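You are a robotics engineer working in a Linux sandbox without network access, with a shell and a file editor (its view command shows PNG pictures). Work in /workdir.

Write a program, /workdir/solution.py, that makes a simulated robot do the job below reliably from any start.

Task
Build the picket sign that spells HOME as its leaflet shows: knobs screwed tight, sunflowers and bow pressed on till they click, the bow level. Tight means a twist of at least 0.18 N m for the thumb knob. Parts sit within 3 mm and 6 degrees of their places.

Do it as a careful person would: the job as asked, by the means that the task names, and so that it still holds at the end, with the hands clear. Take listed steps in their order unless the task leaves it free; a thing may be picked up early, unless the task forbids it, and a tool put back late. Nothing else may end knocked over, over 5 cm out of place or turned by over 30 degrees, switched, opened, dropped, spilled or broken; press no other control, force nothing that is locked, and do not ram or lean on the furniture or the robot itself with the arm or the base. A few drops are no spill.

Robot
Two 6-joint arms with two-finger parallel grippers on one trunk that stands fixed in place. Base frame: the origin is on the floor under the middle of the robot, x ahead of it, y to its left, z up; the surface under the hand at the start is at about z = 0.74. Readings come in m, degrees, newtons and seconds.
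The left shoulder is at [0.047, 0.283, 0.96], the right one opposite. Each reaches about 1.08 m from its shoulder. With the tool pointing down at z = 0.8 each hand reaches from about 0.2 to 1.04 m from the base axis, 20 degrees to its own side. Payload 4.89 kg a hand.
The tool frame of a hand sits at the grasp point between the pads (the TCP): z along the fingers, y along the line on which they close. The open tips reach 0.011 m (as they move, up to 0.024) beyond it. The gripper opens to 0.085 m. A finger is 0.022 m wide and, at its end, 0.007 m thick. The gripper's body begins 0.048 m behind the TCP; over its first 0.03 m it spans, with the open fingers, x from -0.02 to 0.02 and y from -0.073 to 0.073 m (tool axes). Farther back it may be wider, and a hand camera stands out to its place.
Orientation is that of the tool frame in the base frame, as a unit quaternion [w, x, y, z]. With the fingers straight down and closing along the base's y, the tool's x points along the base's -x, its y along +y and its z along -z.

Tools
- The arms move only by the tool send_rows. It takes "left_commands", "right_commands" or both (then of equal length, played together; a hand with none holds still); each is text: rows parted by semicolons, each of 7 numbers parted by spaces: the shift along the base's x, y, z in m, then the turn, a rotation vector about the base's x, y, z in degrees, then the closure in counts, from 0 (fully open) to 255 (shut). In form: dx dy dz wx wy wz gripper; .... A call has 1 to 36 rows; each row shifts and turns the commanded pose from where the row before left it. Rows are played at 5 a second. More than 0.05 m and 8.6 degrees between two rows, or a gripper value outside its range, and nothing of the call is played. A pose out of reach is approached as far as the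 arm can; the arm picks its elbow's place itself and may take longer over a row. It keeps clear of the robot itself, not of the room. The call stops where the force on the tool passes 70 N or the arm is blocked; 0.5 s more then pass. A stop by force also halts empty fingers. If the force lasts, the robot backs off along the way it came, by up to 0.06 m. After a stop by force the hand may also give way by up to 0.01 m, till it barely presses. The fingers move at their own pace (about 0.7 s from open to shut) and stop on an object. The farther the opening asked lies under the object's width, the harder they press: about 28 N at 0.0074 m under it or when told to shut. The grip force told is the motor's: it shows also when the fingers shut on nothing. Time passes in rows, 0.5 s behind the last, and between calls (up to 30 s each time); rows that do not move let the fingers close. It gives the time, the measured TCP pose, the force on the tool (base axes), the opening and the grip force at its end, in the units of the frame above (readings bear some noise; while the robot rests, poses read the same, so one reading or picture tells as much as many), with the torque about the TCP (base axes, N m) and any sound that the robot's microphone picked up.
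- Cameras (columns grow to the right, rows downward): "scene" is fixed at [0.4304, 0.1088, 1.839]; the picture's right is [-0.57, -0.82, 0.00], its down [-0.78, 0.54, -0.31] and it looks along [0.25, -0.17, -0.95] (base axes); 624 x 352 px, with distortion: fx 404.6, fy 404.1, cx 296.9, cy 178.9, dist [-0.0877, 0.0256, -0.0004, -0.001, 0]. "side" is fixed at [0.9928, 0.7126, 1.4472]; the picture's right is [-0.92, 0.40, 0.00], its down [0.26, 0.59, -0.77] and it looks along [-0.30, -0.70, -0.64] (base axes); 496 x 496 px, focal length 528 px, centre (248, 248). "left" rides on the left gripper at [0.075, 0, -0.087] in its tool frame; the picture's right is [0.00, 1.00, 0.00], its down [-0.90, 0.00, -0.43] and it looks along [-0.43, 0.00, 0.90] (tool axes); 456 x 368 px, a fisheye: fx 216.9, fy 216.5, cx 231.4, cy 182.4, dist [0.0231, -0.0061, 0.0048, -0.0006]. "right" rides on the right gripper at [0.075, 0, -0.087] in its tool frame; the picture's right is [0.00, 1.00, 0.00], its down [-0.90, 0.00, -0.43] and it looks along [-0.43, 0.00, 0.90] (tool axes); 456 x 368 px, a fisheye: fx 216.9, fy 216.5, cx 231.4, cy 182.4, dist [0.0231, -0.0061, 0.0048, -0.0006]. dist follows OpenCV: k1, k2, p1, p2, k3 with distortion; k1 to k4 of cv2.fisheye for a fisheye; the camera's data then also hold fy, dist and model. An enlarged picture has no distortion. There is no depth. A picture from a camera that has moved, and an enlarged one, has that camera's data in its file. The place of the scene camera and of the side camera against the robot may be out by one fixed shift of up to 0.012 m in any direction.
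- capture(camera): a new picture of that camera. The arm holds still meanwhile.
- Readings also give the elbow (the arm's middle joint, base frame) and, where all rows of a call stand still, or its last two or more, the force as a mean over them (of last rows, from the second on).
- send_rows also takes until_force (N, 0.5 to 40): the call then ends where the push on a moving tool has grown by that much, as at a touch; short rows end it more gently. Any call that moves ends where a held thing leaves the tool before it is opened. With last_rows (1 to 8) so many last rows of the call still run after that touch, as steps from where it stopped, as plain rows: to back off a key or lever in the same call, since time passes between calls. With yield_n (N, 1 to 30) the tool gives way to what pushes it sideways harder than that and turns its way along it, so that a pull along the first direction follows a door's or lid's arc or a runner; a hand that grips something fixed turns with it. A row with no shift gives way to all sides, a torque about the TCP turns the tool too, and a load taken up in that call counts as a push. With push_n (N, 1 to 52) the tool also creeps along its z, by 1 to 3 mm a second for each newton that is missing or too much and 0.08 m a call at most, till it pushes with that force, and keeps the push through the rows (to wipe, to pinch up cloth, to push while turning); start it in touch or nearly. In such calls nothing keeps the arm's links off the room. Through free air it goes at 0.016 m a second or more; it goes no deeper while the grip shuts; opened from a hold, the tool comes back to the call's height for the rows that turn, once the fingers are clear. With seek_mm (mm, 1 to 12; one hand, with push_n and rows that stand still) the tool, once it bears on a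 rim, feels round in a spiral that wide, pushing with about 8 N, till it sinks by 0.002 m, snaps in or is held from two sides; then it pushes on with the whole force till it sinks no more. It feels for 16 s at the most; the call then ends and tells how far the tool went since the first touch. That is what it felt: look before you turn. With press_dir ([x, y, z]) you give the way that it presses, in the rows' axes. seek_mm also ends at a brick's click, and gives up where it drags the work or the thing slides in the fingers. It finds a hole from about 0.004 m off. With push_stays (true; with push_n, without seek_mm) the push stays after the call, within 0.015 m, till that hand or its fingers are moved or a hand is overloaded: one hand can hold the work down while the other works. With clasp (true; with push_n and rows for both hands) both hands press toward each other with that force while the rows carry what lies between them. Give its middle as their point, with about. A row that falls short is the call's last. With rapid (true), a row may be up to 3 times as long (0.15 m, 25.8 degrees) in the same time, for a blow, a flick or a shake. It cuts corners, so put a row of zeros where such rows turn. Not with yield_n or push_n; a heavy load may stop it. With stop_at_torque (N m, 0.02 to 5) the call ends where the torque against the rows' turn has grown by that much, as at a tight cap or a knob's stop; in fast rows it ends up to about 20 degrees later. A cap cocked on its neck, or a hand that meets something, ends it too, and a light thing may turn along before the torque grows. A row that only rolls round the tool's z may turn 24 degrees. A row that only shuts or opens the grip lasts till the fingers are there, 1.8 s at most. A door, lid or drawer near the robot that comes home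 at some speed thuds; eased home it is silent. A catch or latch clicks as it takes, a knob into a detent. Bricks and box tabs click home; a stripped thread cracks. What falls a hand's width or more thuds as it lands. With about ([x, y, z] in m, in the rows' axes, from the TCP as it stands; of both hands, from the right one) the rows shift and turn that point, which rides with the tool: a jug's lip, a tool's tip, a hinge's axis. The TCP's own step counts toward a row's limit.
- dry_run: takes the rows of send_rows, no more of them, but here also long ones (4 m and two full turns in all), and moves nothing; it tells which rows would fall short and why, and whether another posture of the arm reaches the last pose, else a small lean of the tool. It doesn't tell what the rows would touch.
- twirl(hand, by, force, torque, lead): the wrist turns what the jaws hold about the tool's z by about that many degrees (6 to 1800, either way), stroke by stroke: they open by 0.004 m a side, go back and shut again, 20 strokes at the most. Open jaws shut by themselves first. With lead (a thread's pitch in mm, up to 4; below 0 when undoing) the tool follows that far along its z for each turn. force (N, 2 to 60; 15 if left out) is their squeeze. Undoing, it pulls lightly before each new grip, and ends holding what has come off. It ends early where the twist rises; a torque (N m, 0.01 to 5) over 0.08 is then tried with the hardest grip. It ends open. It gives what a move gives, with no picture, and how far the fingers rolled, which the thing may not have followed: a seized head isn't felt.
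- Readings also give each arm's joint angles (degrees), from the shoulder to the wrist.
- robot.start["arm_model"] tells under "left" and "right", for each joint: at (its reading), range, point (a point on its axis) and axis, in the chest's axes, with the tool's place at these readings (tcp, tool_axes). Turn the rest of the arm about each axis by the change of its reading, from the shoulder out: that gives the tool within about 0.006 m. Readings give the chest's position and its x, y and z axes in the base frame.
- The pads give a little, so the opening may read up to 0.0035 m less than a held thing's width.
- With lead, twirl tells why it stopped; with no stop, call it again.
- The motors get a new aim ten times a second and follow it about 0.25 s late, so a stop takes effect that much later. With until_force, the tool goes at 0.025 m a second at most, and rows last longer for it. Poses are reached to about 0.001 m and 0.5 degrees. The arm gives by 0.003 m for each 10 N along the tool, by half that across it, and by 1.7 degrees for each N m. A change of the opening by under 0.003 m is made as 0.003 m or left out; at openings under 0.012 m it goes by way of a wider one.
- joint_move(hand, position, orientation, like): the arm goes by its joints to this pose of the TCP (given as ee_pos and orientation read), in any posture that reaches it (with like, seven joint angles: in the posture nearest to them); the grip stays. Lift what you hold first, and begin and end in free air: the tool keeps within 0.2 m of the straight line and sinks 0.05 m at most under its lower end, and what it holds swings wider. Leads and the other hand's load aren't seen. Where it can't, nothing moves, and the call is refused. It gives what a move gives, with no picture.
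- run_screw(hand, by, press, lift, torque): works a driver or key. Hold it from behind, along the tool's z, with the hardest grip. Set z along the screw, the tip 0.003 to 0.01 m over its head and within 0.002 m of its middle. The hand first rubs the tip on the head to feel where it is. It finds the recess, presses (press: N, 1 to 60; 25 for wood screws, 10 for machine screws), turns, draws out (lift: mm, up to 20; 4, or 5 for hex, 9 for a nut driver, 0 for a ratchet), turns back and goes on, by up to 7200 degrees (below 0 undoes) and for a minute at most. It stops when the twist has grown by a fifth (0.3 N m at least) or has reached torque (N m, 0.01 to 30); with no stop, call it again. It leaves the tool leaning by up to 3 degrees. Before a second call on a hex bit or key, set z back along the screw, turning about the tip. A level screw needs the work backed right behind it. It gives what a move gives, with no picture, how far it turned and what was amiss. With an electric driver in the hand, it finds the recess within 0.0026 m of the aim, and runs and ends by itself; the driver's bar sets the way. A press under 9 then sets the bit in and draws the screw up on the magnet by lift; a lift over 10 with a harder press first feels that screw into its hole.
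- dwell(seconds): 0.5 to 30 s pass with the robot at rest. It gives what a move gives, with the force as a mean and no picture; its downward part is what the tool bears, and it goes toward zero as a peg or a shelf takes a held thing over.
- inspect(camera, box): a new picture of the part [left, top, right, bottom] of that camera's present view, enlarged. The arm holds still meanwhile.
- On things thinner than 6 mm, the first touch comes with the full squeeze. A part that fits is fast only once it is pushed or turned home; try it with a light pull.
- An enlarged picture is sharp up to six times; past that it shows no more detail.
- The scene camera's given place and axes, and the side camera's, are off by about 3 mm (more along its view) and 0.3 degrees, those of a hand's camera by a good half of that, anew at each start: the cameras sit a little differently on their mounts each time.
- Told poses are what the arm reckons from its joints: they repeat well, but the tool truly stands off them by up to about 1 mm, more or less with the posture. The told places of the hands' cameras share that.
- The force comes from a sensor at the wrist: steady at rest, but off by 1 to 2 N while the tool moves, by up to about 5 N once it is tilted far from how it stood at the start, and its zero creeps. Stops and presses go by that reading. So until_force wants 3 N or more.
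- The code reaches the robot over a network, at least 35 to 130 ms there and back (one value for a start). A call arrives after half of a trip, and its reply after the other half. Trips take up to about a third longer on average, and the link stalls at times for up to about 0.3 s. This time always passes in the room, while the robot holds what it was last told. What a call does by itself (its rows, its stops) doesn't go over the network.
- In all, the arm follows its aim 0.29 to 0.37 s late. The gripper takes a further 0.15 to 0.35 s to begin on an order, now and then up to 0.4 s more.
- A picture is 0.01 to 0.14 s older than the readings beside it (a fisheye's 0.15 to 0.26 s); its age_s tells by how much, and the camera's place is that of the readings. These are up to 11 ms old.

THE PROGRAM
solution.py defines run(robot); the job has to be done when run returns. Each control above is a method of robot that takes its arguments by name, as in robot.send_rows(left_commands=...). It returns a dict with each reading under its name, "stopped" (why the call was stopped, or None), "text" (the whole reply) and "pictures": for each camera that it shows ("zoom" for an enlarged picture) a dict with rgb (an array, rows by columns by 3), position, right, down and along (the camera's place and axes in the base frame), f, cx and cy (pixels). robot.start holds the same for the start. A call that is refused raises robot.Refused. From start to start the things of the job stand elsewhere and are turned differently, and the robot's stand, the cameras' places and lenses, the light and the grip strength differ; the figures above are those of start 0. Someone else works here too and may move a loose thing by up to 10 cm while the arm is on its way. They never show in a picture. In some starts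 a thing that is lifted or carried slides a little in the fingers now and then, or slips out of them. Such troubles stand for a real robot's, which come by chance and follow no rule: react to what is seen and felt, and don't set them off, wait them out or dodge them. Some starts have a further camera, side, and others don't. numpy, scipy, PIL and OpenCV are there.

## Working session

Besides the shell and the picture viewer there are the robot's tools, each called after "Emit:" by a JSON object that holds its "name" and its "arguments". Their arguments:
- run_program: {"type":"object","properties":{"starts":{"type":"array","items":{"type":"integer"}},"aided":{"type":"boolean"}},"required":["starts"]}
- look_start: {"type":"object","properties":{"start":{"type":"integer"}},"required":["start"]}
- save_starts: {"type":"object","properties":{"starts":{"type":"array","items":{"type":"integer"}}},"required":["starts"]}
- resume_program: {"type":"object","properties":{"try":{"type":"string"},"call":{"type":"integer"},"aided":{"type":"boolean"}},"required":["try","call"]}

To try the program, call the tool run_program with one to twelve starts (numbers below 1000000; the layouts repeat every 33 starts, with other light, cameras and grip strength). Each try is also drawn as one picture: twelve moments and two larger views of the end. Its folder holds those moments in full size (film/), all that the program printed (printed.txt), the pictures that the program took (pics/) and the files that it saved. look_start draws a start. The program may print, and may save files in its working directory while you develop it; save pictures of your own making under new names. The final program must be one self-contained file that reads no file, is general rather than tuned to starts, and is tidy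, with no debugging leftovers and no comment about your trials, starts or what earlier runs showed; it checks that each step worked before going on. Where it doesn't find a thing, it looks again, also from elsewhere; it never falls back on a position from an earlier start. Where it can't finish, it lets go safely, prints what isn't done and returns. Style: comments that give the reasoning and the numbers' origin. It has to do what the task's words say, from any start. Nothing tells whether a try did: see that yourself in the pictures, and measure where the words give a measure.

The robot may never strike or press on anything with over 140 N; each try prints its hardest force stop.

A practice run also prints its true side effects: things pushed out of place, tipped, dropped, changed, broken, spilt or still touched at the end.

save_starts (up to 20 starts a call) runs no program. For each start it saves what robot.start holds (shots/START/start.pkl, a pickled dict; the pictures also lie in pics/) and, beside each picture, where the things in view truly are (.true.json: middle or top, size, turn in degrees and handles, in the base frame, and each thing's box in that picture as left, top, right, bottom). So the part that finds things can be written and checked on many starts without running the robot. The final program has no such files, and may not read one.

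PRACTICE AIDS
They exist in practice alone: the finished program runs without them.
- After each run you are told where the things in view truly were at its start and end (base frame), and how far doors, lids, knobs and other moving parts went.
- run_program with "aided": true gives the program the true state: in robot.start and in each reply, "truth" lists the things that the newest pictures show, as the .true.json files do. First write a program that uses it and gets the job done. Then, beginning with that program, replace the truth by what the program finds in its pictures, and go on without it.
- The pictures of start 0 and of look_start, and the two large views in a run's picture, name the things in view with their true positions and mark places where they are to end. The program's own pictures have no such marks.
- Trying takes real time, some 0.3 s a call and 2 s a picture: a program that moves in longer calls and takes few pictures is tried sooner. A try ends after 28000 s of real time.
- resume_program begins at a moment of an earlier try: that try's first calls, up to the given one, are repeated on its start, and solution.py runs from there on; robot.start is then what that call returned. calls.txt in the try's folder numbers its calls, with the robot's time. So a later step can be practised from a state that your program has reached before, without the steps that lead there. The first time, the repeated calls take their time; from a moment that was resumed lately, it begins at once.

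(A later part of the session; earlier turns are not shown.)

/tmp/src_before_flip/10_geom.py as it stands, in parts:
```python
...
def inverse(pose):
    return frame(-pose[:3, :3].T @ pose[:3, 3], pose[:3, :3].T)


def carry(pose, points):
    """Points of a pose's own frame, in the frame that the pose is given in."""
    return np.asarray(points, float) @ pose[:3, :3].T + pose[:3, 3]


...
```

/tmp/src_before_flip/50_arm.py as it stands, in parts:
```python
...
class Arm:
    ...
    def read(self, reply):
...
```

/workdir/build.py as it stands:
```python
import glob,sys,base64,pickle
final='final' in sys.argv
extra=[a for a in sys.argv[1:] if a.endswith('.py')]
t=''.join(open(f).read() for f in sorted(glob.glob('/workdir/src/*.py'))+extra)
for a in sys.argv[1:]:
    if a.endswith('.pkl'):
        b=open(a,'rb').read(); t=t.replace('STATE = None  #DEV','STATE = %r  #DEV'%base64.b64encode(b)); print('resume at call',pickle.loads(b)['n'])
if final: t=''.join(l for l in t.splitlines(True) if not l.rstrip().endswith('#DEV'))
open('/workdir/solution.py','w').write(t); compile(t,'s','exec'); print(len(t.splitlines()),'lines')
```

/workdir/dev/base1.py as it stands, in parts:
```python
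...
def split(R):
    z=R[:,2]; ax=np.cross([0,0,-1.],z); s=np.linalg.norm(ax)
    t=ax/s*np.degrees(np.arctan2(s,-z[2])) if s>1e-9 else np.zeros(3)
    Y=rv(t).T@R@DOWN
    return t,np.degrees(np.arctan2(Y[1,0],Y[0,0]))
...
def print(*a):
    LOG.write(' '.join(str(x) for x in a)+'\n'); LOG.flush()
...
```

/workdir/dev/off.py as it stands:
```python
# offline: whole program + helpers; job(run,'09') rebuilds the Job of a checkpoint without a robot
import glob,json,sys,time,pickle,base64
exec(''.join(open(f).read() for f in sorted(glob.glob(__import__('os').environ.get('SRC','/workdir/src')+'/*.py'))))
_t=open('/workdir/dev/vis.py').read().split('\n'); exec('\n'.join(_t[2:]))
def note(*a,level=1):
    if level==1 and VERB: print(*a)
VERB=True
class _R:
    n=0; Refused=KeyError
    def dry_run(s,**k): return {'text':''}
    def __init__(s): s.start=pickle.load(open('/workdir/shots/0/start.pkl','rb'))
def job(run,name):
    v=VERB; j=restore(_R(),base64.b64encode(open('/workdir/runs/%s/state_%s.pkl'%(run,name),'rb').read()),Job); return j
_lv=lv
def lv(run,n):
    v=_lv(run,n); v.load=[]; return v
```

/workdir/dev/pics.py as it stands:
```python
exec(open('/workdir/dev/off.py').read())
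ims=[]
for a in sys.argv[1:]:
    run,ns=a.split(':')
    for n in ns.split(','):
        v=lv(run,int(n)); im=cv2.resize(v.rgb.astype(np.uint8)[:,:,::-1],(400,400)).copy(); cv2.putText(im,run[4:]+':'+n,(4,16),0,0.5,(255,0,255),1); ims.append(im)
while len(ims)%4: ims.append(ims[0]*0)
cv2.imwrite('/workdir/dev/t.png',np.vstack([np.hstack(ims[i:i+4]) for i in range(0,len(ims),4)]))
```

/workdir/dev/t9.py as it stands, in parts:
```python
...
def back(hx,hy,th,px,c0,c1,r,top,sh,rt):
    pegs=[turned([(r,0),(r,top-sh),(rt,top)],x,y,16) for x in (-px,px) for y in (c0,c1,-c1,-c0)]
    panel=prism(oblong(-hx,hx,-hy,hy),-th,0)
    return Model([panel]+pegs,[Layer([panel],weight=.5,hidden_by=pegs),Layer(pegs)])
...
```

```bash
cd /workdir; ex(){ awk -v a="^STEP $2 " -v b="^STEP $(($2+1)) " '$0~a{f=1} $0~b{f=0} f' runs/046_start$1/log.txt | grep "located\|plan\|BLOCK\|WRONG\|DROPPED\|gripped\|CAUGHT" | cut -c1-${4:-210} | head -$3; }; echo 170; ex 170 5 22; echo 171; ex 171 1 9; ex 171 16 8; echo 173; ex 173 2 16 250; echo 176; ex 176 0 20
```

```text
170
  located rail [447.3 -15.2 757.5] tilt 0.2 head 0.05 share 0.41 views 102 
  plan direct left (270, 26, 0, 0, [-0.0, -0.0, 0.0]) pitch 0 open 42 cost 1.3 goal [525.  -15.6 772. ] tilt 0.0 head 0.14
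    gripped 0.026 26.3 hold [-0.6 -0.2 25.9] tilt 179.9 head 89.75
    DROPPED at [484.  -15.7 833.1] tilt 0.4 head 0.17 533.9
  located rail [448.9 -15.7 757.2] tilt 0.1 head -0.04 share 0.38 views 108 
  plan direct right (90, 26, 0, 0, [-0.0, -0.0, 0.0]) pitch 0 open 42 cost 1.3 goal [525.  -15.6 772. ] tilt 0.0 head 0.14
    gripped 0.026 25.8 hold [ 0.8  0.1 25.2] tilt 179.8 head -90.06
    DROPPED at [525.7 -14.2 801.6] tilt 0.3 head -0.08 580.0
  located rail [480.1 -17.7 763. ] tilt 81.7 head -171.95 share 0.35 views 117 NOT THERE
  located rail [481.9  -3.5 761.8] tilt 79.2 head 178.87 share 0.52 views 120 
  plan RESTAGE left (270, 9.0, -90, 135, [0.0, 0.0, 0.0]) pitch 10 open 25 cost 15.0 goal [448.8 -16.3 767.6] tilt 55.0 head -178.00
    gripped 0.0 16.1 hold [132.4   4.9  52.8] tilt 89.9 head -1.13
    WRONG WIDTH
  located rail [476.6 -65.8 762.3] tilt 75.4 head 173.05 share 0.42 views 125 
  plan RESTAGE right (270, 9.0, -90, -135, [0.0, 0.0, 0.0]) pitch 0 open 25 cost 14.1 goal [448.8 -16.3 767.6] tilt 55.0 head -178.00
  located rail [478.6 -17.6 760.2] tilt 77.8 head -0.30 share 0.46 views 130 
  plan RESTAGE right (90, 9.0, -90, -135, [-0.0, 0.0, 0.0]) pitch 0 open 25 cost 15.5 goal [448.8 -16.3 767.6] tilt 55.0 head 2.00
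  located rail [476.5  -8.6 768.7] tilt 79.7 head 162.62 share 0.43 views 135 
  plan RESTAGE left (270, 9.0, -90, 0, [0.0, 0.0, 0.0]) pitch -10 open 25 cost 11.8 goal [848.3 434.3 750.6] tilt 55.0 head 179.89
  located rail [479.  -16.8 759.4] tilt 75.0 head -176.69 share 0.47 views 140 
  plan RESTAGE right (270, 9.0, -90, 66, [1.9, -0.0, 0.5]) pitch 20 open 25 cost 17.3 goal [448.8 -16.3 767.6] tilt 55.0 head -178.00
    BLOCKED 0.004539663284506337 True
171
  located green picket [635.2 285.  757.5] tilt 0.1 head -0.11 share 0.68 views 54 
  plan direct left (0, 52, 0, 0, [0.0, 0.0, 0.0]) pitch 0 open 68 cost 1.7 goal [686.6  18.  763. ] tilt 0.0 head -0.27
    gripped 0.052 34.3 hold [ 0.2  0.5 22.3] tilt 179.7 head 179.97
    DROPPED at [687.8  73.3 834.2] tilt 0.6 head -0.00 284.4
  located green picket [686.6 132.6 761.8] tilt 27.8 head -0.16 share 0.74 views 60 
  plan direct left (0, 52, 0, 0, [-0.0, -1.9, 3.5]) pitch 0 open 68 cost 4.0 goal [686.6  18.  763. ] tilt 0.0 head -0.27
    gripped 0.04 0.1 hold [ 0.2  4.1 31.3] tilt 179.9 head 179.92
    WRONG WIDTH
  located green picket [686.6 133.5 761.3] tilt 27.8 head -0.18 share 0.57 views 65 
  located M [ 822.8 -224.1  748.9] tilt 0.0 head -117.64 share 0.90 views 295 
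  plan direct right (180, 50, 0, 0, [0.0, 0.0, 0.0]) pitch -5 open 66 cost 3.2 goal [685.9 -46.7 772. ] tilt 0.0 head -0.77
    gripped 0.05 33.8 hold [ 0.5 -0.6 27.7] tilt 175.4 head -0.16
    DROPPED at [646.7 -46.3 824.2] tilt 0.2 head -0.80 2194.8
  located plaque [699.6 -31.2 793.1] tilt 160.6 head -4.06 share 0.73 views 301 
  located plaque [699.9 -31.2 793.1] tilt 160.7 head -3.99 share 0.81 views 304 
  located E [ 887.2 -424.   747.3] tilt 10.8 head 134.06 share 0.85 views 307 
  located plaque [700.  -31.1 792.7] tilt 160.5 head -4.24 share 0.88 views 310 
173
  located white picket [787.5 111.8 767.3] tilt 159.2 head -4.65 share 0.85 views 65 
  plan TURN OVER ('left', (180, 52, 18, 40, [-0.0, -0.0, -0.0]), -180, 13.3, '[787.1 -64.5 863. ] tilt 135.0 head -180.00') ('right', (180, 9.0, -90, -30, [0.0, -0.0, -0.0]), 0, 14.5, '[ 732.  -367.   780.5] tilt 65.0 head -0.00')
    BLOCKED 0.006471363909318935 True
  located white picket [787.6 111.5 767.6] tilt 157.3 head -4.76 share 0.73 views 69 
  plan TURN OVER ('right', (0, 52, -18, -40, [-0.0, -0.8, -1.8]), -165, 17.1, '[787.1 -64.5 863. ] tilt 135.0 head 0.00') ('left', (0, 9.0, 90, 30, [0.0, -0.0, -0.0]), 0, 14.2, '[732.  233.  780.5] tilt 65.0 head 0.00')
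    gripped 0.0384 4.5 hold [37.8  3.6 31.2] tilt 23.3 head 0.32
    WRONG WIDTH
  located white picket [787.3 114.7 765.8] tilt 179.9 head -0.50 share 0.63 views 74 
  plan TURN OVER ('left', (180, 52, 0, -40, [-0.0, 0.0, -0.0]), -180, 9.1, '[787.1 -64.5 863. ] tilt 135.0 head 0.00') ('right', (0, 9.0, -90, -30, [0.0, 0.0, -0.0]), 0, 14.2, '[ 732.  -367.   780.5] tilt 65.0 head 0.00')
    BLOCKED 0.006134705620910272 True
  located white picket [787.1 114.4 765.5] tilt 179.8 head -0.57 share 0.77 views 78 
  plan TURN OVER ('left', (180, 52, 0, -40, [-0.0, 0.0, -2.0]), -180, 13.1, '[787.1 -64.5 863. ] tilt 135.0 head 0.00') ('right', (0, 9.0, -90, -30, [0.0, 0.0, -0.0]), 0, 14.2, '[ 732.  -367.   780.5] tilt 65.0 head 0.00')
    BLOCKED 0.004471220994815163 True
  located white picket [787.2 114.9 765.3] tilt 179.9 head -0.55 share 0.69 views 82 
  plan TURN OVER ('left', (180, 52, 0, 20, [-0.0, -0.0, -2.0]), -180, 9.5, '[787.1 -64.5 863. ] tilt 135.0 head 0.00') ('right', (0, 9.0, -90, 72, [0.0, 0.0, -0.0]), 0, 15.6, '[ 732.  -367.   780.5] tilt 65.0 head 0.00')
    BLOCKED 0.004328759713718621 True
176
  located white picket [646.  328.5 755.4] tilt 3.1 head 17.93 share 0.81 views 18 
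  plan direct left (0, 52, 0, 0, [-0.0, 0.0, 0.0]) pitch 0 open 68 cost 0.9 goal [737.3  34.5 763.1] tilt 0.0 head 0.07
    gripped 0.0521 37.6 hold [ 0.2  0.2 23.2] tilt 179.6 head 179.88
    DROPPED at [737.9  88.9 833.7] tilt 0.2 head 0.10 120.7
  located white picket [739.4 115.2 768.9] tilt 163.3 head -6.75 share 0.77 views 24 
  plan TURN OVER ('right', (180, 52, 18, 40, [0.0, -0.0, -0.0]), -180, 8.6, '[737.4 -64.5 863. ] tilt 135.0 head 0.00') ('left', (0, 9.0, 90, 30, [0.0, -0.0, -0.0]), 0, 13.0, '[726.8 415.5 763.5] tilt 65.0 head
    gripped 0.0521 38.1 hold [-39.7  -0.8   8.2] tilt 17.7 head 179.85
    gripped 0.0091 37.8 hold [28.3 -4.  35.2] tilt 91.1 head 179.93
  located white picket [728.1 400.1 740.5] tilt 0.1 head 0.56 share 0.64 views 35 
  plan direct left (0, 52, 0, 0, [-0.0, -0.0, 0.0]) pitch 0 open 68 cost 1.0 goal [737.3  34.5 763.1] tilt 0.0 head 0.07
    BLOCKED 0.0026525329947213057 True
  located white picket [728.3 400.1 740.3] tilt 0.1 head 0.69 share 0.72 views 39 
  plan direct left (0, 52, 0, 20, [-0.0, 0.0, 0.0]) pitch 0 open 68 cost 1.5 goal [737.3  34.5 763.1] tilt 0.0 head 0.07
    BLOCKED 0.0031206829047943827 True
  located white picket [728.1 400.1 740.6] tilt 0.1 head 0.64 share 0.68 views 43 
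  plan direct left (0, 52, 0, -20, [-0.0, -0.0, 0.0]) pitch 0 open 68 cost 1.9 goal [737.3  34.5 763.1] tilt 0.0 head 0.07
    gripped 0.0384 10.3 hold [-20.2   1.9  31.2] tilt 179.5 head 179.47
    WRONG WIDTH
  located white picket [728.3 395.8 740.4] tilt 0.1 head 0.57 share 0.63 views 48 
  plan direct left (0, 52, 0, 40, [0.0, -0.0, 0.0]) pitch 0 open 60 cost 3.3 goal [737.3  34.5 763.1] tilt 0.0 head 0.07
```

```bash
cd /workdir; python3 dev/pics.py 046_start170:117,121,122,131 046_start171:61,63,64,302 046_start173:66,75,76,77 046_start176:36,37,38,46
```

```text
(no output)
```

View /workdir/dev/t.png

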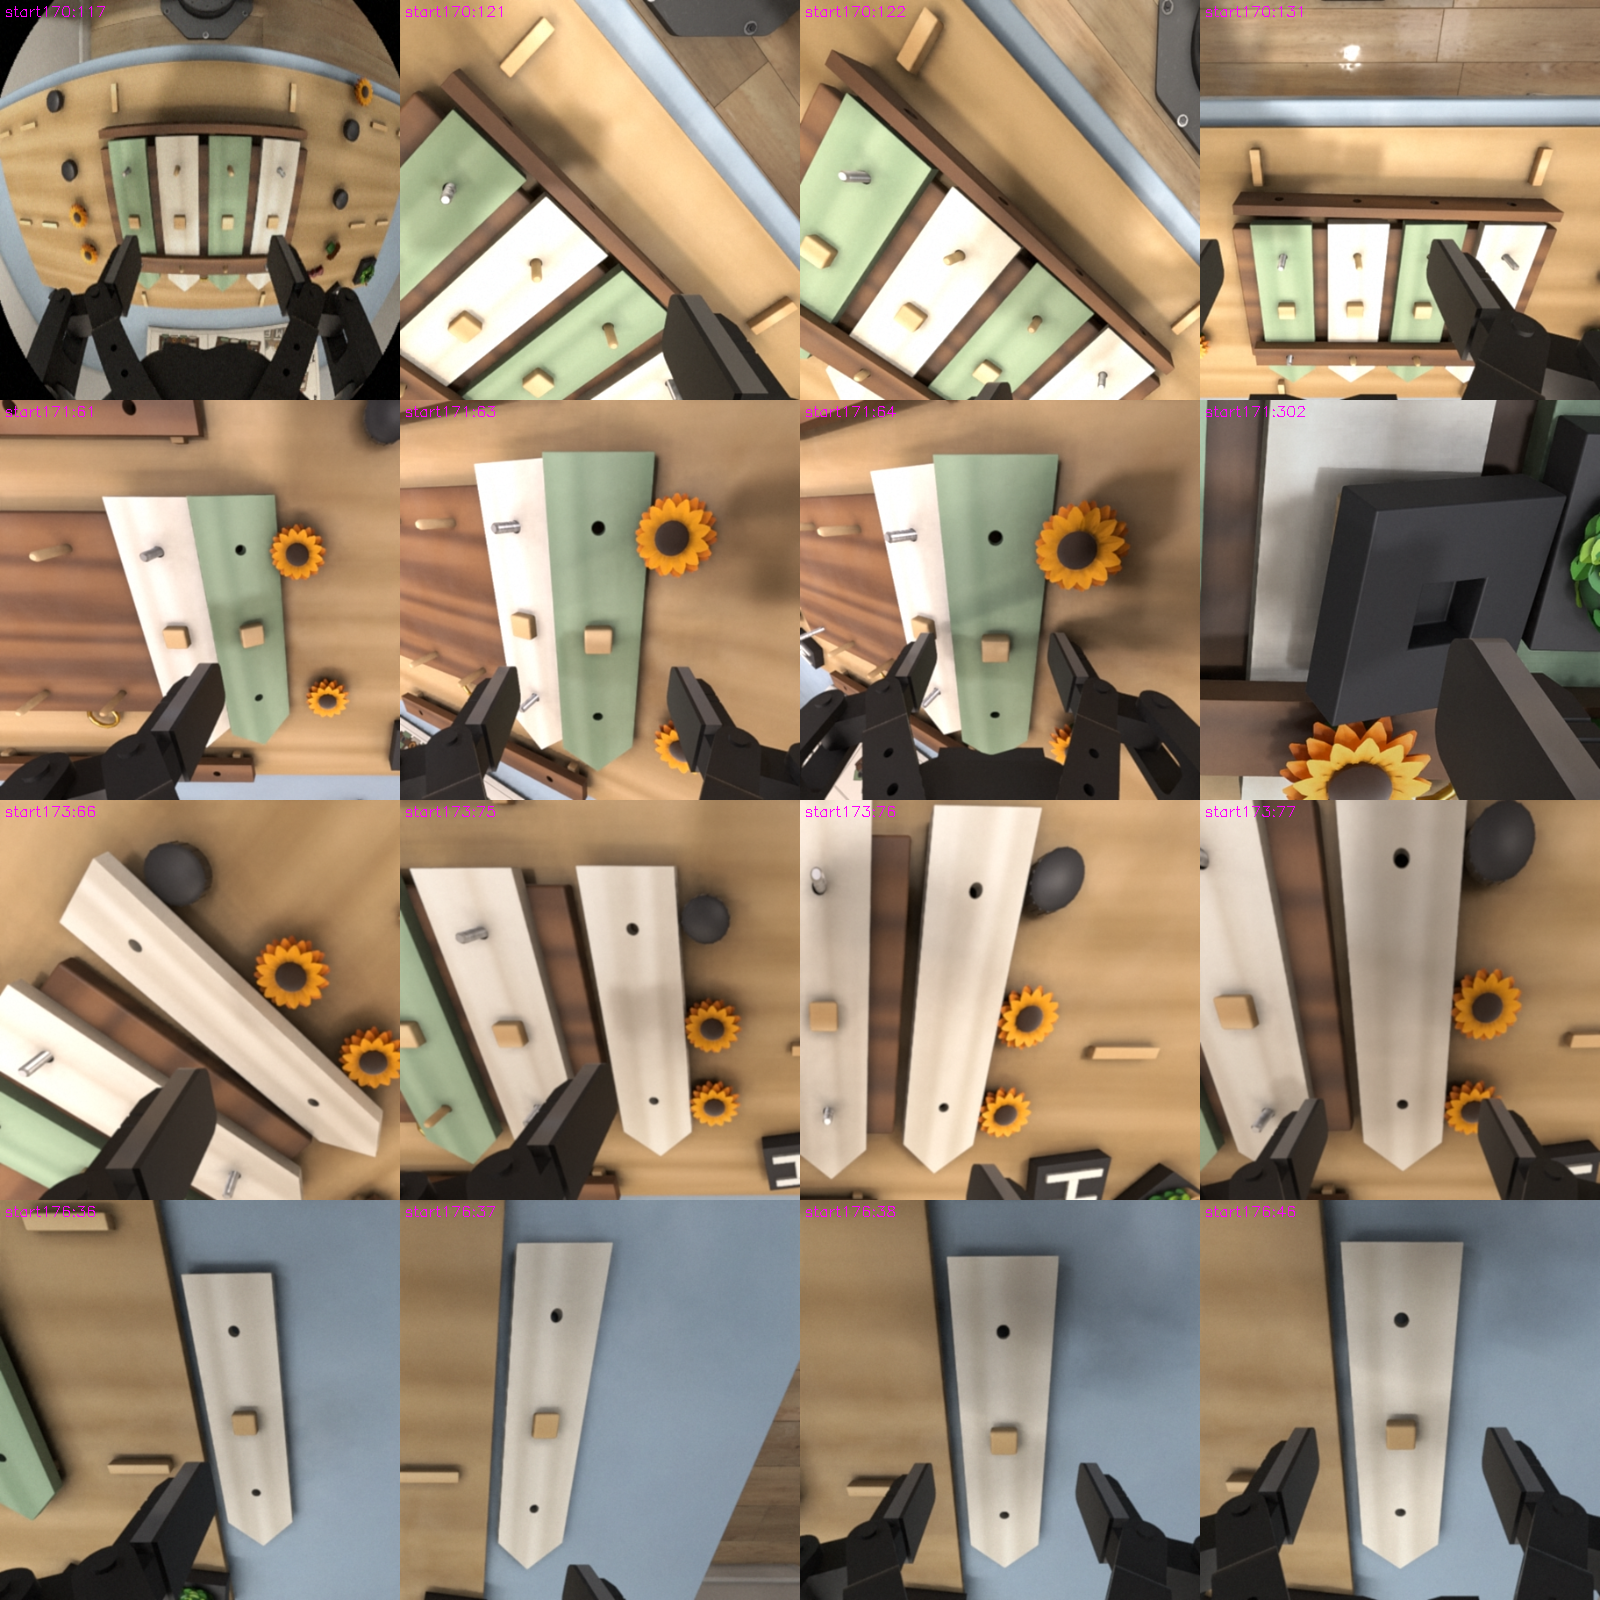

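```bash
cd /workdir; grep -n -B14 "passed its limit" runs/046_start171/full.txt | head -16 | cut -c1-190; grep -n "def over_ground" -B3 -A22 src/40_survey.py; grep -n "class Room" -A42 src/40_survey.py; cat > /tmp/t10.py <<'EOF'
exec(open('/workdir/dev/off.py').read())
for d in sorted(glob.glob('/workdir/runs/04[16]*')):
    j=job(d.split('/')[-1],'00'); b=carry(inverse(j.back.pose),np.c_[j.room.board,np.zeros(len(j.room.board))])[:,:2]*1000
    print(d[-12:],b.round().tolist())
EOF
python3 /tmp/t10.py
```

```text
281-    l 304.8 [686.9 155.9 810. ] f [-2.2 -0.5  1.5] tq [ 0.18 -0.31  0.14] w 0.068 
282-    l 305.9 [686.6 155.8 809.1] f [-1.9 -0.6  1.2] tq [ 0.18 -0.3   0.13] w 0.068 
283-    l 308.7 [686.5 142.8 785.9] f [-1.6 -0.4  1.3] tq [ 0.16 -0.21  0.14] w 0.068 
284-    l 309.8 [686.3 143.8 785.8] f [-1.4 -0.8  1.2] tq [ 0.19 -0.21  0.11] w 0.068 
285-    l 311.0 [686.5 142.8 785.9] f [-2.1 -0.8  0.9] tq [ 0.17 -0.31  0.17] w 0.068 
286-    l 312.1 [687.4 143.6 785.8] f [-2.5 -0.9  1.2] tq [ 0.19 -0.38  0.2 ] w 0.068 
287-    l 313.3 [686.2 143.7 785.9] f [-2.2 -0.7  1. ] tq [ 0.18 -0.35  0.16] w 0.068 
288-    view 64
289-      shows 64 covered 0.97 share 0.87
290-    refit [686.5 132.7 761.7] tilt 27.9 head -0.12
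291-    l 314.7 [686.1 142.7 785.8] f [-2.7 -0.4  1. ] tq [ 0.14 -0.38  0.2 ] w 0.068 
292-    l 315.9 [686.  143.6 785.8] f [-2.6 -0.5  0.8] tq [ 0.13 -0.36  0.19] w 0.068 
293-    l 317.0 [687.3 143.7 785.8] f [-2.4 -1.2  0.8] tq [ 0.23 -0.36  0.19] w 0.068 
294-    l 318.1 [686.3 143.8 786.4] f [-1.8 -0.4  1.1] tq [ 0.13 -0.28  0.15] w 0.068 
295:    l 319.3 [686.8 143.7 791.3] f [-2.8  0.1  3.8] tq [ 0.19 -0.31  0.13] w 0.04 {'stopped': 'stopped in row 1 (left hand): the force on the tool passed its limit at 70 N (the readings a
306-    def slab(self):
307-        return prism(self.board / MM, TABLE_Z / MM - 9, BOARD_Z / MM)
308-
309:    def over_ground(self, points):
310-        """The least distance of the points from the table and the board; below 0 inside them."""
311-        return min(points[:, 2].min() - TABLE_Z, self.slab.gap(points).min())
312-
313-    def heights_near(self, point):
314-        """What a small thing at this place may stand on: table, board or, at its rim, either."""
315-        return [height for height, there in ((TABLE_Z, not within(self.board, point, 0.012)),
316-                                             (BOARD_Z, within(self.board, point, -0.008))) if there]
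317-
318-    def bound(self, sense):
319-        """How far an arm's links may go to one side: to the table's edge, unless floor shows
320-        beyond it, as a wall may stand right there."""
321-        if self.table is None:
322-            return 0.0
323-        edge = (self.blue[:, 1] * sense).max() - 0.003
324-        strip = self.plan.area([(x, (edge + y) * sense) for x in (0.4, 1.0) for y in (0.05, 0.15)])
325-        seen = np.count_nonzero(strip & self.plan.seen)
326-        floor = np.count_nonzero(strip & (self.plan.masks['board'] | self.plan.masks['brown']))
327-        return edge + (0.1 if floor > max(0.5 * seen, 200) else 0.0)
265:class Room:
266-    """The fixed things, from a plan at the table's height: table, board, leaflet and walls."""
267-
268-    def __init__(self, views):
269-        self.plan = plan = Plan(views, *REACHED, 0.003, TABLE_Z)
270-        self.table, self.board, self.leaflet = None, None, []
271-        blue = plan.patches(plan.masks['table'], 0.003, 0.03)
272-        if not blue:
273-            return
274-        self.blue = np.vstack(blue)
275-        self.table = rectangle_round(self.blue)
276-        top = plan.area(self.table, -0.004)
277-        wooden = (plan.masks['board'] | plan.masks['brown']) & top
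278-        for wood in plan.patches(wooden, 0.05, 0.015)[:1]:
279-            # Seen from over its middle, the board's top reaches out by 3 mm in this plan.
280-            self.board = rectangle_round(wood)
281-            self.board -= 0.003 * np.sign(self.board - self.board.mean(0))
282-            top[:plan.cells(self.board + 0.009)[:, 1].max()] = False
283-            for sheet in plan.patches(plan.masks['paper'] & top, 0.015, 0)[:1]:
284-                self.leaflet = self.wedge_over(sheet)
285-
286-    @staticmethod
287-    def wedge_over(sheet):
288-        """The leaflet is an A-frame behind the board; its foot is the near side of the paper."""
289-        hull = cv2.approxPolyDP(cv2.convexHull(sheet.astype(np.float32)), 0.008, True)[:, 0]
290-        sides = [(a, b - a) for a, b in zip(hull, np.roll(hull, -1, 0))
291-                 if a[1] - b[1] > max(0.1, 2 * abs(a[0] - b[0]))]  # those that face the robot
292-        if not sides:
293-            return []
294-        corner, side = max(sides, key=lambda side: np.linalg.norm(side[1]))
295-        axes = rot_z(np.degrees(np.arctan2(side[0], -side[1])))
296-        # Seams between the pictures bend that side, so its ends are taken from a 20 mm strip.
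297-        behind, along = ((sheet - corner) @ axes[:2, :2]).T
298-        right, left = np.percentile(along[behind < 0.02], (0, 100))
299-        foot = frame(np.r_[corner, TABLE_Z] + axes[:, 1] * (left + right) / 2, axes)
300-        # It is an A3 sheet leaning back by 30 degrees; an unseen strip may be on either side.
301-        half = 210 + abs((left - right) / MM - 420) / 2
302-        return [(Solid(np.vstack([outline(oblong(0, 300, -half, half), 0),
303-                                  outline(oblong(130, 170, -half, half), 265)])), foot)]
304-
305-    @functools.cached_property
306-    def slab(self):
307-        return prism(self.board / MM, TABLE_Z / MM - 9, BOARD_Z / MM)
041_start140 [[-170.0, -424.0], [184.0, -424.0], [186.0, 425.0], [-168.0, 425.0]]
041_start141 [[-172.0, 427.0], [-168.0, -425.0], [189.0, -423.0], [184.0, 429.0]]
041_start142 [[-169.0, -424.0], [185.0, -425.0], [185.0, 427.0], [-169.0, 428.0]]
041_start143 [[-167.0, 425.0], [-170.0, -424.0], [187.0, -425.0], [190.0, 424.0]]
041_start144 [[-170.0, 424.0], [-170.0, -428.0], [184.0, -428.0], [184.0, 424.0]]
041_start145 [[-178.0, 419.0], [-171.0, -428.0], [186.0, -425.0], [180.0, 422.0]]
041_start146 [[-169.0, -424.0], [182.0, -423.0], [181.0, 426.0], [-170.0, 425.0]]
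041_start147 [[-175.0, -423.0], [178.0, -426.0], [186.0, 424.0], [-167.0, 427.0]]
041_start148 [[-168.0, -263.0], [186.0, -262.0], [186.0, 425.0], [-168.0, 424.0]]
041_start149 [[-167.0, -428.0], [187.0, -428.0], [187.0, 424.0], [-167.0, 424.0]]
041_start150 [[-169.0, 420.0], [-163.0, -427.0], [190.0, -424.0], [184.0, 422.0]]
041_start151 [[-168.0, -426.0], [189.0, -426.0], [188.0, 423.0], [-169.0, 423.0]]
046_start166 [[-172.0, -423.0], [185.0, -423.0], [185.0, 423.0], [-172.0, 423.0]]
046_start167 [[-168.0, -424.0], [186.0, -423.0], [185.0, 423.0], [-169.0, 422.0]]
046_start169 [[-174.0, 425.0], [-176.0, -424.0], [181.0, -424.0], [183.0, 425.0]]
046_start170 [[-173.0, -421.0], [181.0, -423.0], [185.0, 426.0], [-169.0, 428.0]]
046_start171 [[-176.0, 423.0], [-169.0, -424.0], [186.0, -422.0], [180.0, 426.0]]
046_start173 [[-172.0, -427.0], [185.0, -428.0], [188.0, 421.0], [-169.0, 422.0]]
046_start174 [[-165.0, -425.0], [186.0, -424.0], [184.0, 422.0], [-167.0, 421.0]]
046_start176 [[-169.0, -424.0], [185.0, -424.0], [186.0, 422.0], [-168.0, 422.0]]
```

```bash
cd /workdir && ls && wc -l src/*.py && python3 build.py && wc -l solution.py && ls runs | tail -20
```

```text
build.py
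dev
m.png
m2.png
mont.py
pics
runs
shots
show_truth.py
solution.py
src
start0
    33 src/05_dev.py
   142 src/10_geom.py
   119 src/20_models.py
   256 src/30_fit.py
   327 src/40_survey.py
   189 src/50_arm.py
   222 src/55_grasp.py
   519 src/60_scene.py
   369 src/70_handling.py
   384 src/80_job.py
  2560 total
2560 lines
2560 solution.py
041_start149
041_start150
041_start151
042_start142
043_start142
044_start165
044_start168
044_start172
044_start175
044_start178
044_start181
045_start178
046_start166
046_start167
046_start169
046_start170
046_start171
046_start173
046_start174
046_start176
```

```bash
cd /workdir && cat src/55_grasp.py
```

```text
# ---------------------------------------------------------------- grasps

STEEP = 40  # a large part that leans more than this stands on its edge


class Part:
    """A piece of the kit. A plaque's name is known only once it has been read."""

    def __init__(self, kind, pose, name=None):
        self.kind, self.name, self.pose = kind, name or kind, pose
        self.spot, self.seat = (0, 0, 0), None  # once mounted: its place (mm) and pose on the back
        self.fast = False  # whether it has been felt to go home
        self.failed = []  # the tool's poses at which a grasp came to nothing
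        self.put_off = 0  # how often no grasp was found

    @property
    def model(self):
        return MODELS[self.name]

    @property
    def bodies(self):
        return self.model.at(self.pose)

    @property
    def middle(self):
        return carry(self.pose, self.model.middle)

    @property
    def corners(self):
        return carry(self.pose, self.model.corners)

    @property
    def overturned(self):
        """Whether it is a plaque that has to be laid flat before it can be read."""
        return self.kind == 'plaque' and tilt(self.pose) > STEEP

    @property
    def face_down(self):
        """Whether it is a picket that one hand can't turn face up."""
        return self.model is PICKET and tilt(self.pose) > 130

    def surround(self, margin):
        """Points round the part, for framing a picture."""
        return np.vstack([self.corners + margin * way for way in SIX_WAYS])


# A pair of faces to take a part by, in mm and degrees. spins: the turns of the jaws that meet them
# (0 closes along the part's y); middle, tips: the heights of the faces' middle and of the finger
# tips; offsets: how far along the faces the grip may lie from the part's middle; pitch: how far the
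# tool may lean about its closing line and still mount the part; aside: the shift in the tool's x
# and y by which the held part uncovers its place for the hand's camera; play: how far from their
# middle the 22 mm pads may take a small part. The others serve just to move a part. rolls: how far
# the tool may be turned about the faces' length (up to 30 the pads hold two opposite edges, at 90
# they close across the part's thickness, edge away from its middle); ends: offsets at which a part
# that has fallen beside the sign stands out past the pickets.
Faces = collections.namedtuple(
    'Faces', 'spins width middle tips offsets pitch aside cost play rolls edge ends',
    defaults=((0,), 0, (0, 0), 0, 0, (0,), 0, ()))


class Grip:
    """How a kind is held and put on, in mm.

    entry: how far over its place the part first meets what it goes onto.
    rest: how far over its place it stops under a light push, once it is on.
    """

    def __init__(self, faces, entry, rest=0):
        self.faces, self.entry, self.rest = faces, entry * MM, rest * MM


ALONG_Y, ALONG_X, EVERY_WAY = (0, 180), (90, 270), range(0, 360, 30)
STUB = PEG_TOP - 2 * PLANK  # what stands out of the rails
# A picket's boss offers less hold than its edges, but is free however the picket has fallen.
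PICKET_EDGES = Faces(ALONG_Y, 52, 5, 2.2, (0, -20, 20, -40, 40), pitch=20, aside=(0, 55),
                     rolls=(-18, 0, 18))
PICKET_GRIP = Grip([PICKET_EDGES,
                    Faces(ALONG_Y, 15.6, 12.8, 10, aside=(0, 55), cost=2.5),
                    Faces(ALONG_X, 15.6, 12.8, 10, pitch=20, aside=(-45, 0), cost=2.5),
                    Faces(ALONG_Y, PLANK, 4.5, -2.5, (0, -30, 30, -72, 72), rolls=(-90, 90),
                          edge=19)], PEG_TOP)
GRIPS = {
    'white picket': PICKET_GRIP,
    'green picket': PICKET_GRIP,
    'rail': Grip([Faces(ALONG_X, 26, 5, 2.2, (0, -15, 15, -66, 66), pitch=30, aside=(0, 40),
                        rolls=(-30, -15, 0, 15, 30), ends=(-135, 135)),
                  Faces(ALONG_X, PLANK, 4.5, -2.5, (0, -33, 33, -66, 66), rolls=(-90, 90), edge=6,
                        ends=(-135, 135))], PEG_TOP - PLANK),
    'knob': Grip([Faces(EVERY_WAY, 27.2, 10.5, 4, play=6)], STUB, rest=6),
    'sunflower': Grip([Faces(EVERY_WAY, 37, 15, 7, pitch=10, play=6)], STUB, rest=1.6),
    'plaque': Grip([Faces(ALONG_Y, 50, 10, 6, (0, -10, 10), pitch=20, aside=(-40, 0)),
                    Faces(ALONG_X, 56, 10, 6, (0, -10, 10), pitch=20, aside=(-40, 0), cost=0.2)],
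                   BOSS_TOP - PLANK),
    'bow': Grip([Faces(ALONG_Y, 46, 6, 2.2, pitch=10, play=6),
                 Faces(ALONG_X, 11.4, 6, 2.2, pitch=10, cost=0.2)], POST_TOP - POST_SHOULDER),
}
TUMBLING = ('knob', 'sunflower', 'bow')  # the small parts, which may be found lying any way up
# Leans from which the parts right themselves: well under those at which their weight passes over
# the edge of their foot.
RIGHTING = {'knob': 25, 'sunflower': 25, 'bow': 35, 'plaque': 45, 'rail': 60, 'white picket': 65,
            'green picket': 65}


def tool_axes(spin, roll, pitch):
    return rot_z(spin) @ rot([roll, 0, 0]) @ rot([0, pitch, 0]) @ DOWN


class Grasp:
    """One way to hold a part. In the part's frame, tool is the tool's pose and centre the place
    between the pads; dodge shifts the fingers away from what the part lies on or beside."""

    def __init__(self, faces, spin, roll, pitch, offset, dodge):
        self.name = spin, faces.width, roll, offset, (dodge * 1000).round(1).tolist()  #DEV
        self.faces, self.width = faces, faces.width * MM
        self.spin, self.roll, self.pitch = spin, roll, pitch
        self.centre = rot_z(spin) @ [offset, -faces.edge * np.sign(roll), faces.middle] * MM
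        skew, lean = abs(wrap(roll, 90)), np.radians(abs(pitch))
        self.cost = abs(offset) / 30 + skew / 10 + np.linalg.norm(dodge) / (2 * MM)
        axes, depth = tool_axes(spin, roll, pitch), (faces.middle - faces.tips) * MM
        if abs(pitch) <= 30:  # a leaning pad's corner mustn't come much lower than upright tips do
            lower = max(0.0, 9 * MM * np.sin(lean) - depth * (1 - np.cos(lean)))
            dodge = dodge - lower * tool_axes(spin, roll, 0)[:, 2]
        beyond = depth + self.width / 4 * np.sin(np.radians(skew))  # to get at the lower edge
        self.tool = frame(self.centre + dodge - axes[:, 2] * (tip_reach(self.width) - beyond), axes)
        # The tips have to come within 1 mm of the faces' middle; slack is what they have to spare.
        self.slack = depth + dodge @ axes[:, 2] + 1 * MM


def grasps_of(part, mounting):
    """The grasps that suit a part: those to mount it with, or all by which it can be moved."""
    up, leaning = part.pose[2, :3], tilt(part.pose)
    for faces in GRIPS[part.kind].faces:
        if mounting:
            pitches = () if part.overturned else range(-faces.pitch, faces.pitch + 1, 5)
        elif part.kind in TUMBLING:
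            pitches = range(-180, 180, 10)
        elif part.overturned or part.face_down:
            pitches = range(-180, 180, 15)
        else:
            pitches = range(-30, 31, 10)
        rolls = [roll for roll in faces.rolls if roll == 0 or leaning > 10 and not mounting]
        offsets = faces.offsets + (() if mounting else faces.ends)
        for spin, roll in itertools.product(faces.spins, rolls):
            dodges = [up * lift for lift in ((0, 2, 4, 6) if leaning > 3 else (0,))]
            if faces.play and not (mounting and part.kind == 'knob'):  # it turns on the tool's axis
                dodges += [np.cross(up, rot_z(spin)[:, 1]) * faces.play * side for side in (-1, 1)]
            for pitch, offset, dodge in itertools.product(pitches, offsets, dodges):
                yield Grasp(faces, spin, roll, pitch, offset, dodge * MM)


@functools.lru_cache(maxsize=None)
def hand_cloud(opening_mm):
    """Points on the fingers, the gripper's body, the camera and the wrist, in the tool frame."""
    solids = gripper_solids(opening_mm * MM) + [
        prism(oblong(20, 100, -25, 25), -76, -135), prism(oblong(-55, 55, -55, 55), -140, -300)]
    points = []
    for solid in solids:
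        faces = np.sort(ConvexHull(solid.corners).simplices)
        for edge in {pair for face in faces for pair in itertools.combinations(face, 2)}:
            a, b = solid.corners[list(edge)]
            count = int(np.linalg.norm(a - b) / max(0.004, solid.radius / 5)) + 2
            points.append(np.linspace(a, b, count))
    return np.unique(np.vstack(points).round(5), axis=0)


def clearance(points, bodies):
    """The least distance from the points to the (solid, pose) bodies, up to 30 mm."""
    least = 0.03
    for solid, pose in bodies:
        near = np.linalg.norm(points - carry(pose, solid.middle), axis=1) < solid.radius + least
        if near.any():
            least = min(least, solid.gap(carry(inverse(pose), points[near])).min())
    return least


def hand_at(pose, opening):
    return carry(pose, hand_cloud(round(opening / MM)))


def alike(pose, model):
    """The poses in which a part looks the same as in this one."""
    return [pose @ frame(axes=rot_z(turn)) for turn in range(0, 360, model.period or 30)]


def turn_between(a, b):
    return np.linalg.norm(rotvec(a[:3, :3] @ b[:3, :3].T))


def nearest_alike(pose, model, other):
    """Of the poses that look like this one, that which is turned most like the other."""
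    if model.period == ROUND:
        return frame(pose[:3, 3], rot(swing(other[:3, 2], pose[:3, 2])) @ other[:3, :3])
    return min(alike(pose, model), key=lambda turned: turn_between(turned, other))


def lean_of(tool):
    return angle(tool[:3, 2], -UP)


class Carry:
    """A plan to bring a part somewhere: the arm, its grasp, how far the jaws open round the part,
    and the part's pose at the end."""

    def __init__(self, arm, grasp, opening, goal, cost):
        self.arm, self.grasp, self.opening, self.goal, self.cost = arm, grasp, opening, goal, cost


class Load:
    """A part in an arm's jaws; hold is its pose in the tool frame, origin where it lay."""

    def __init__(self, arm, part, grasp, hold):
        self.arm, self.part, self.grasp, self.hold = arm, part, grasp, hold
        self.width, self.origin = arm.opening, part.pose

    @property
    def pose(self):
        return self.arm.pose @ self.hold

    def tool_for(self, pose):
        return pose @ inverse(self.hold)
```

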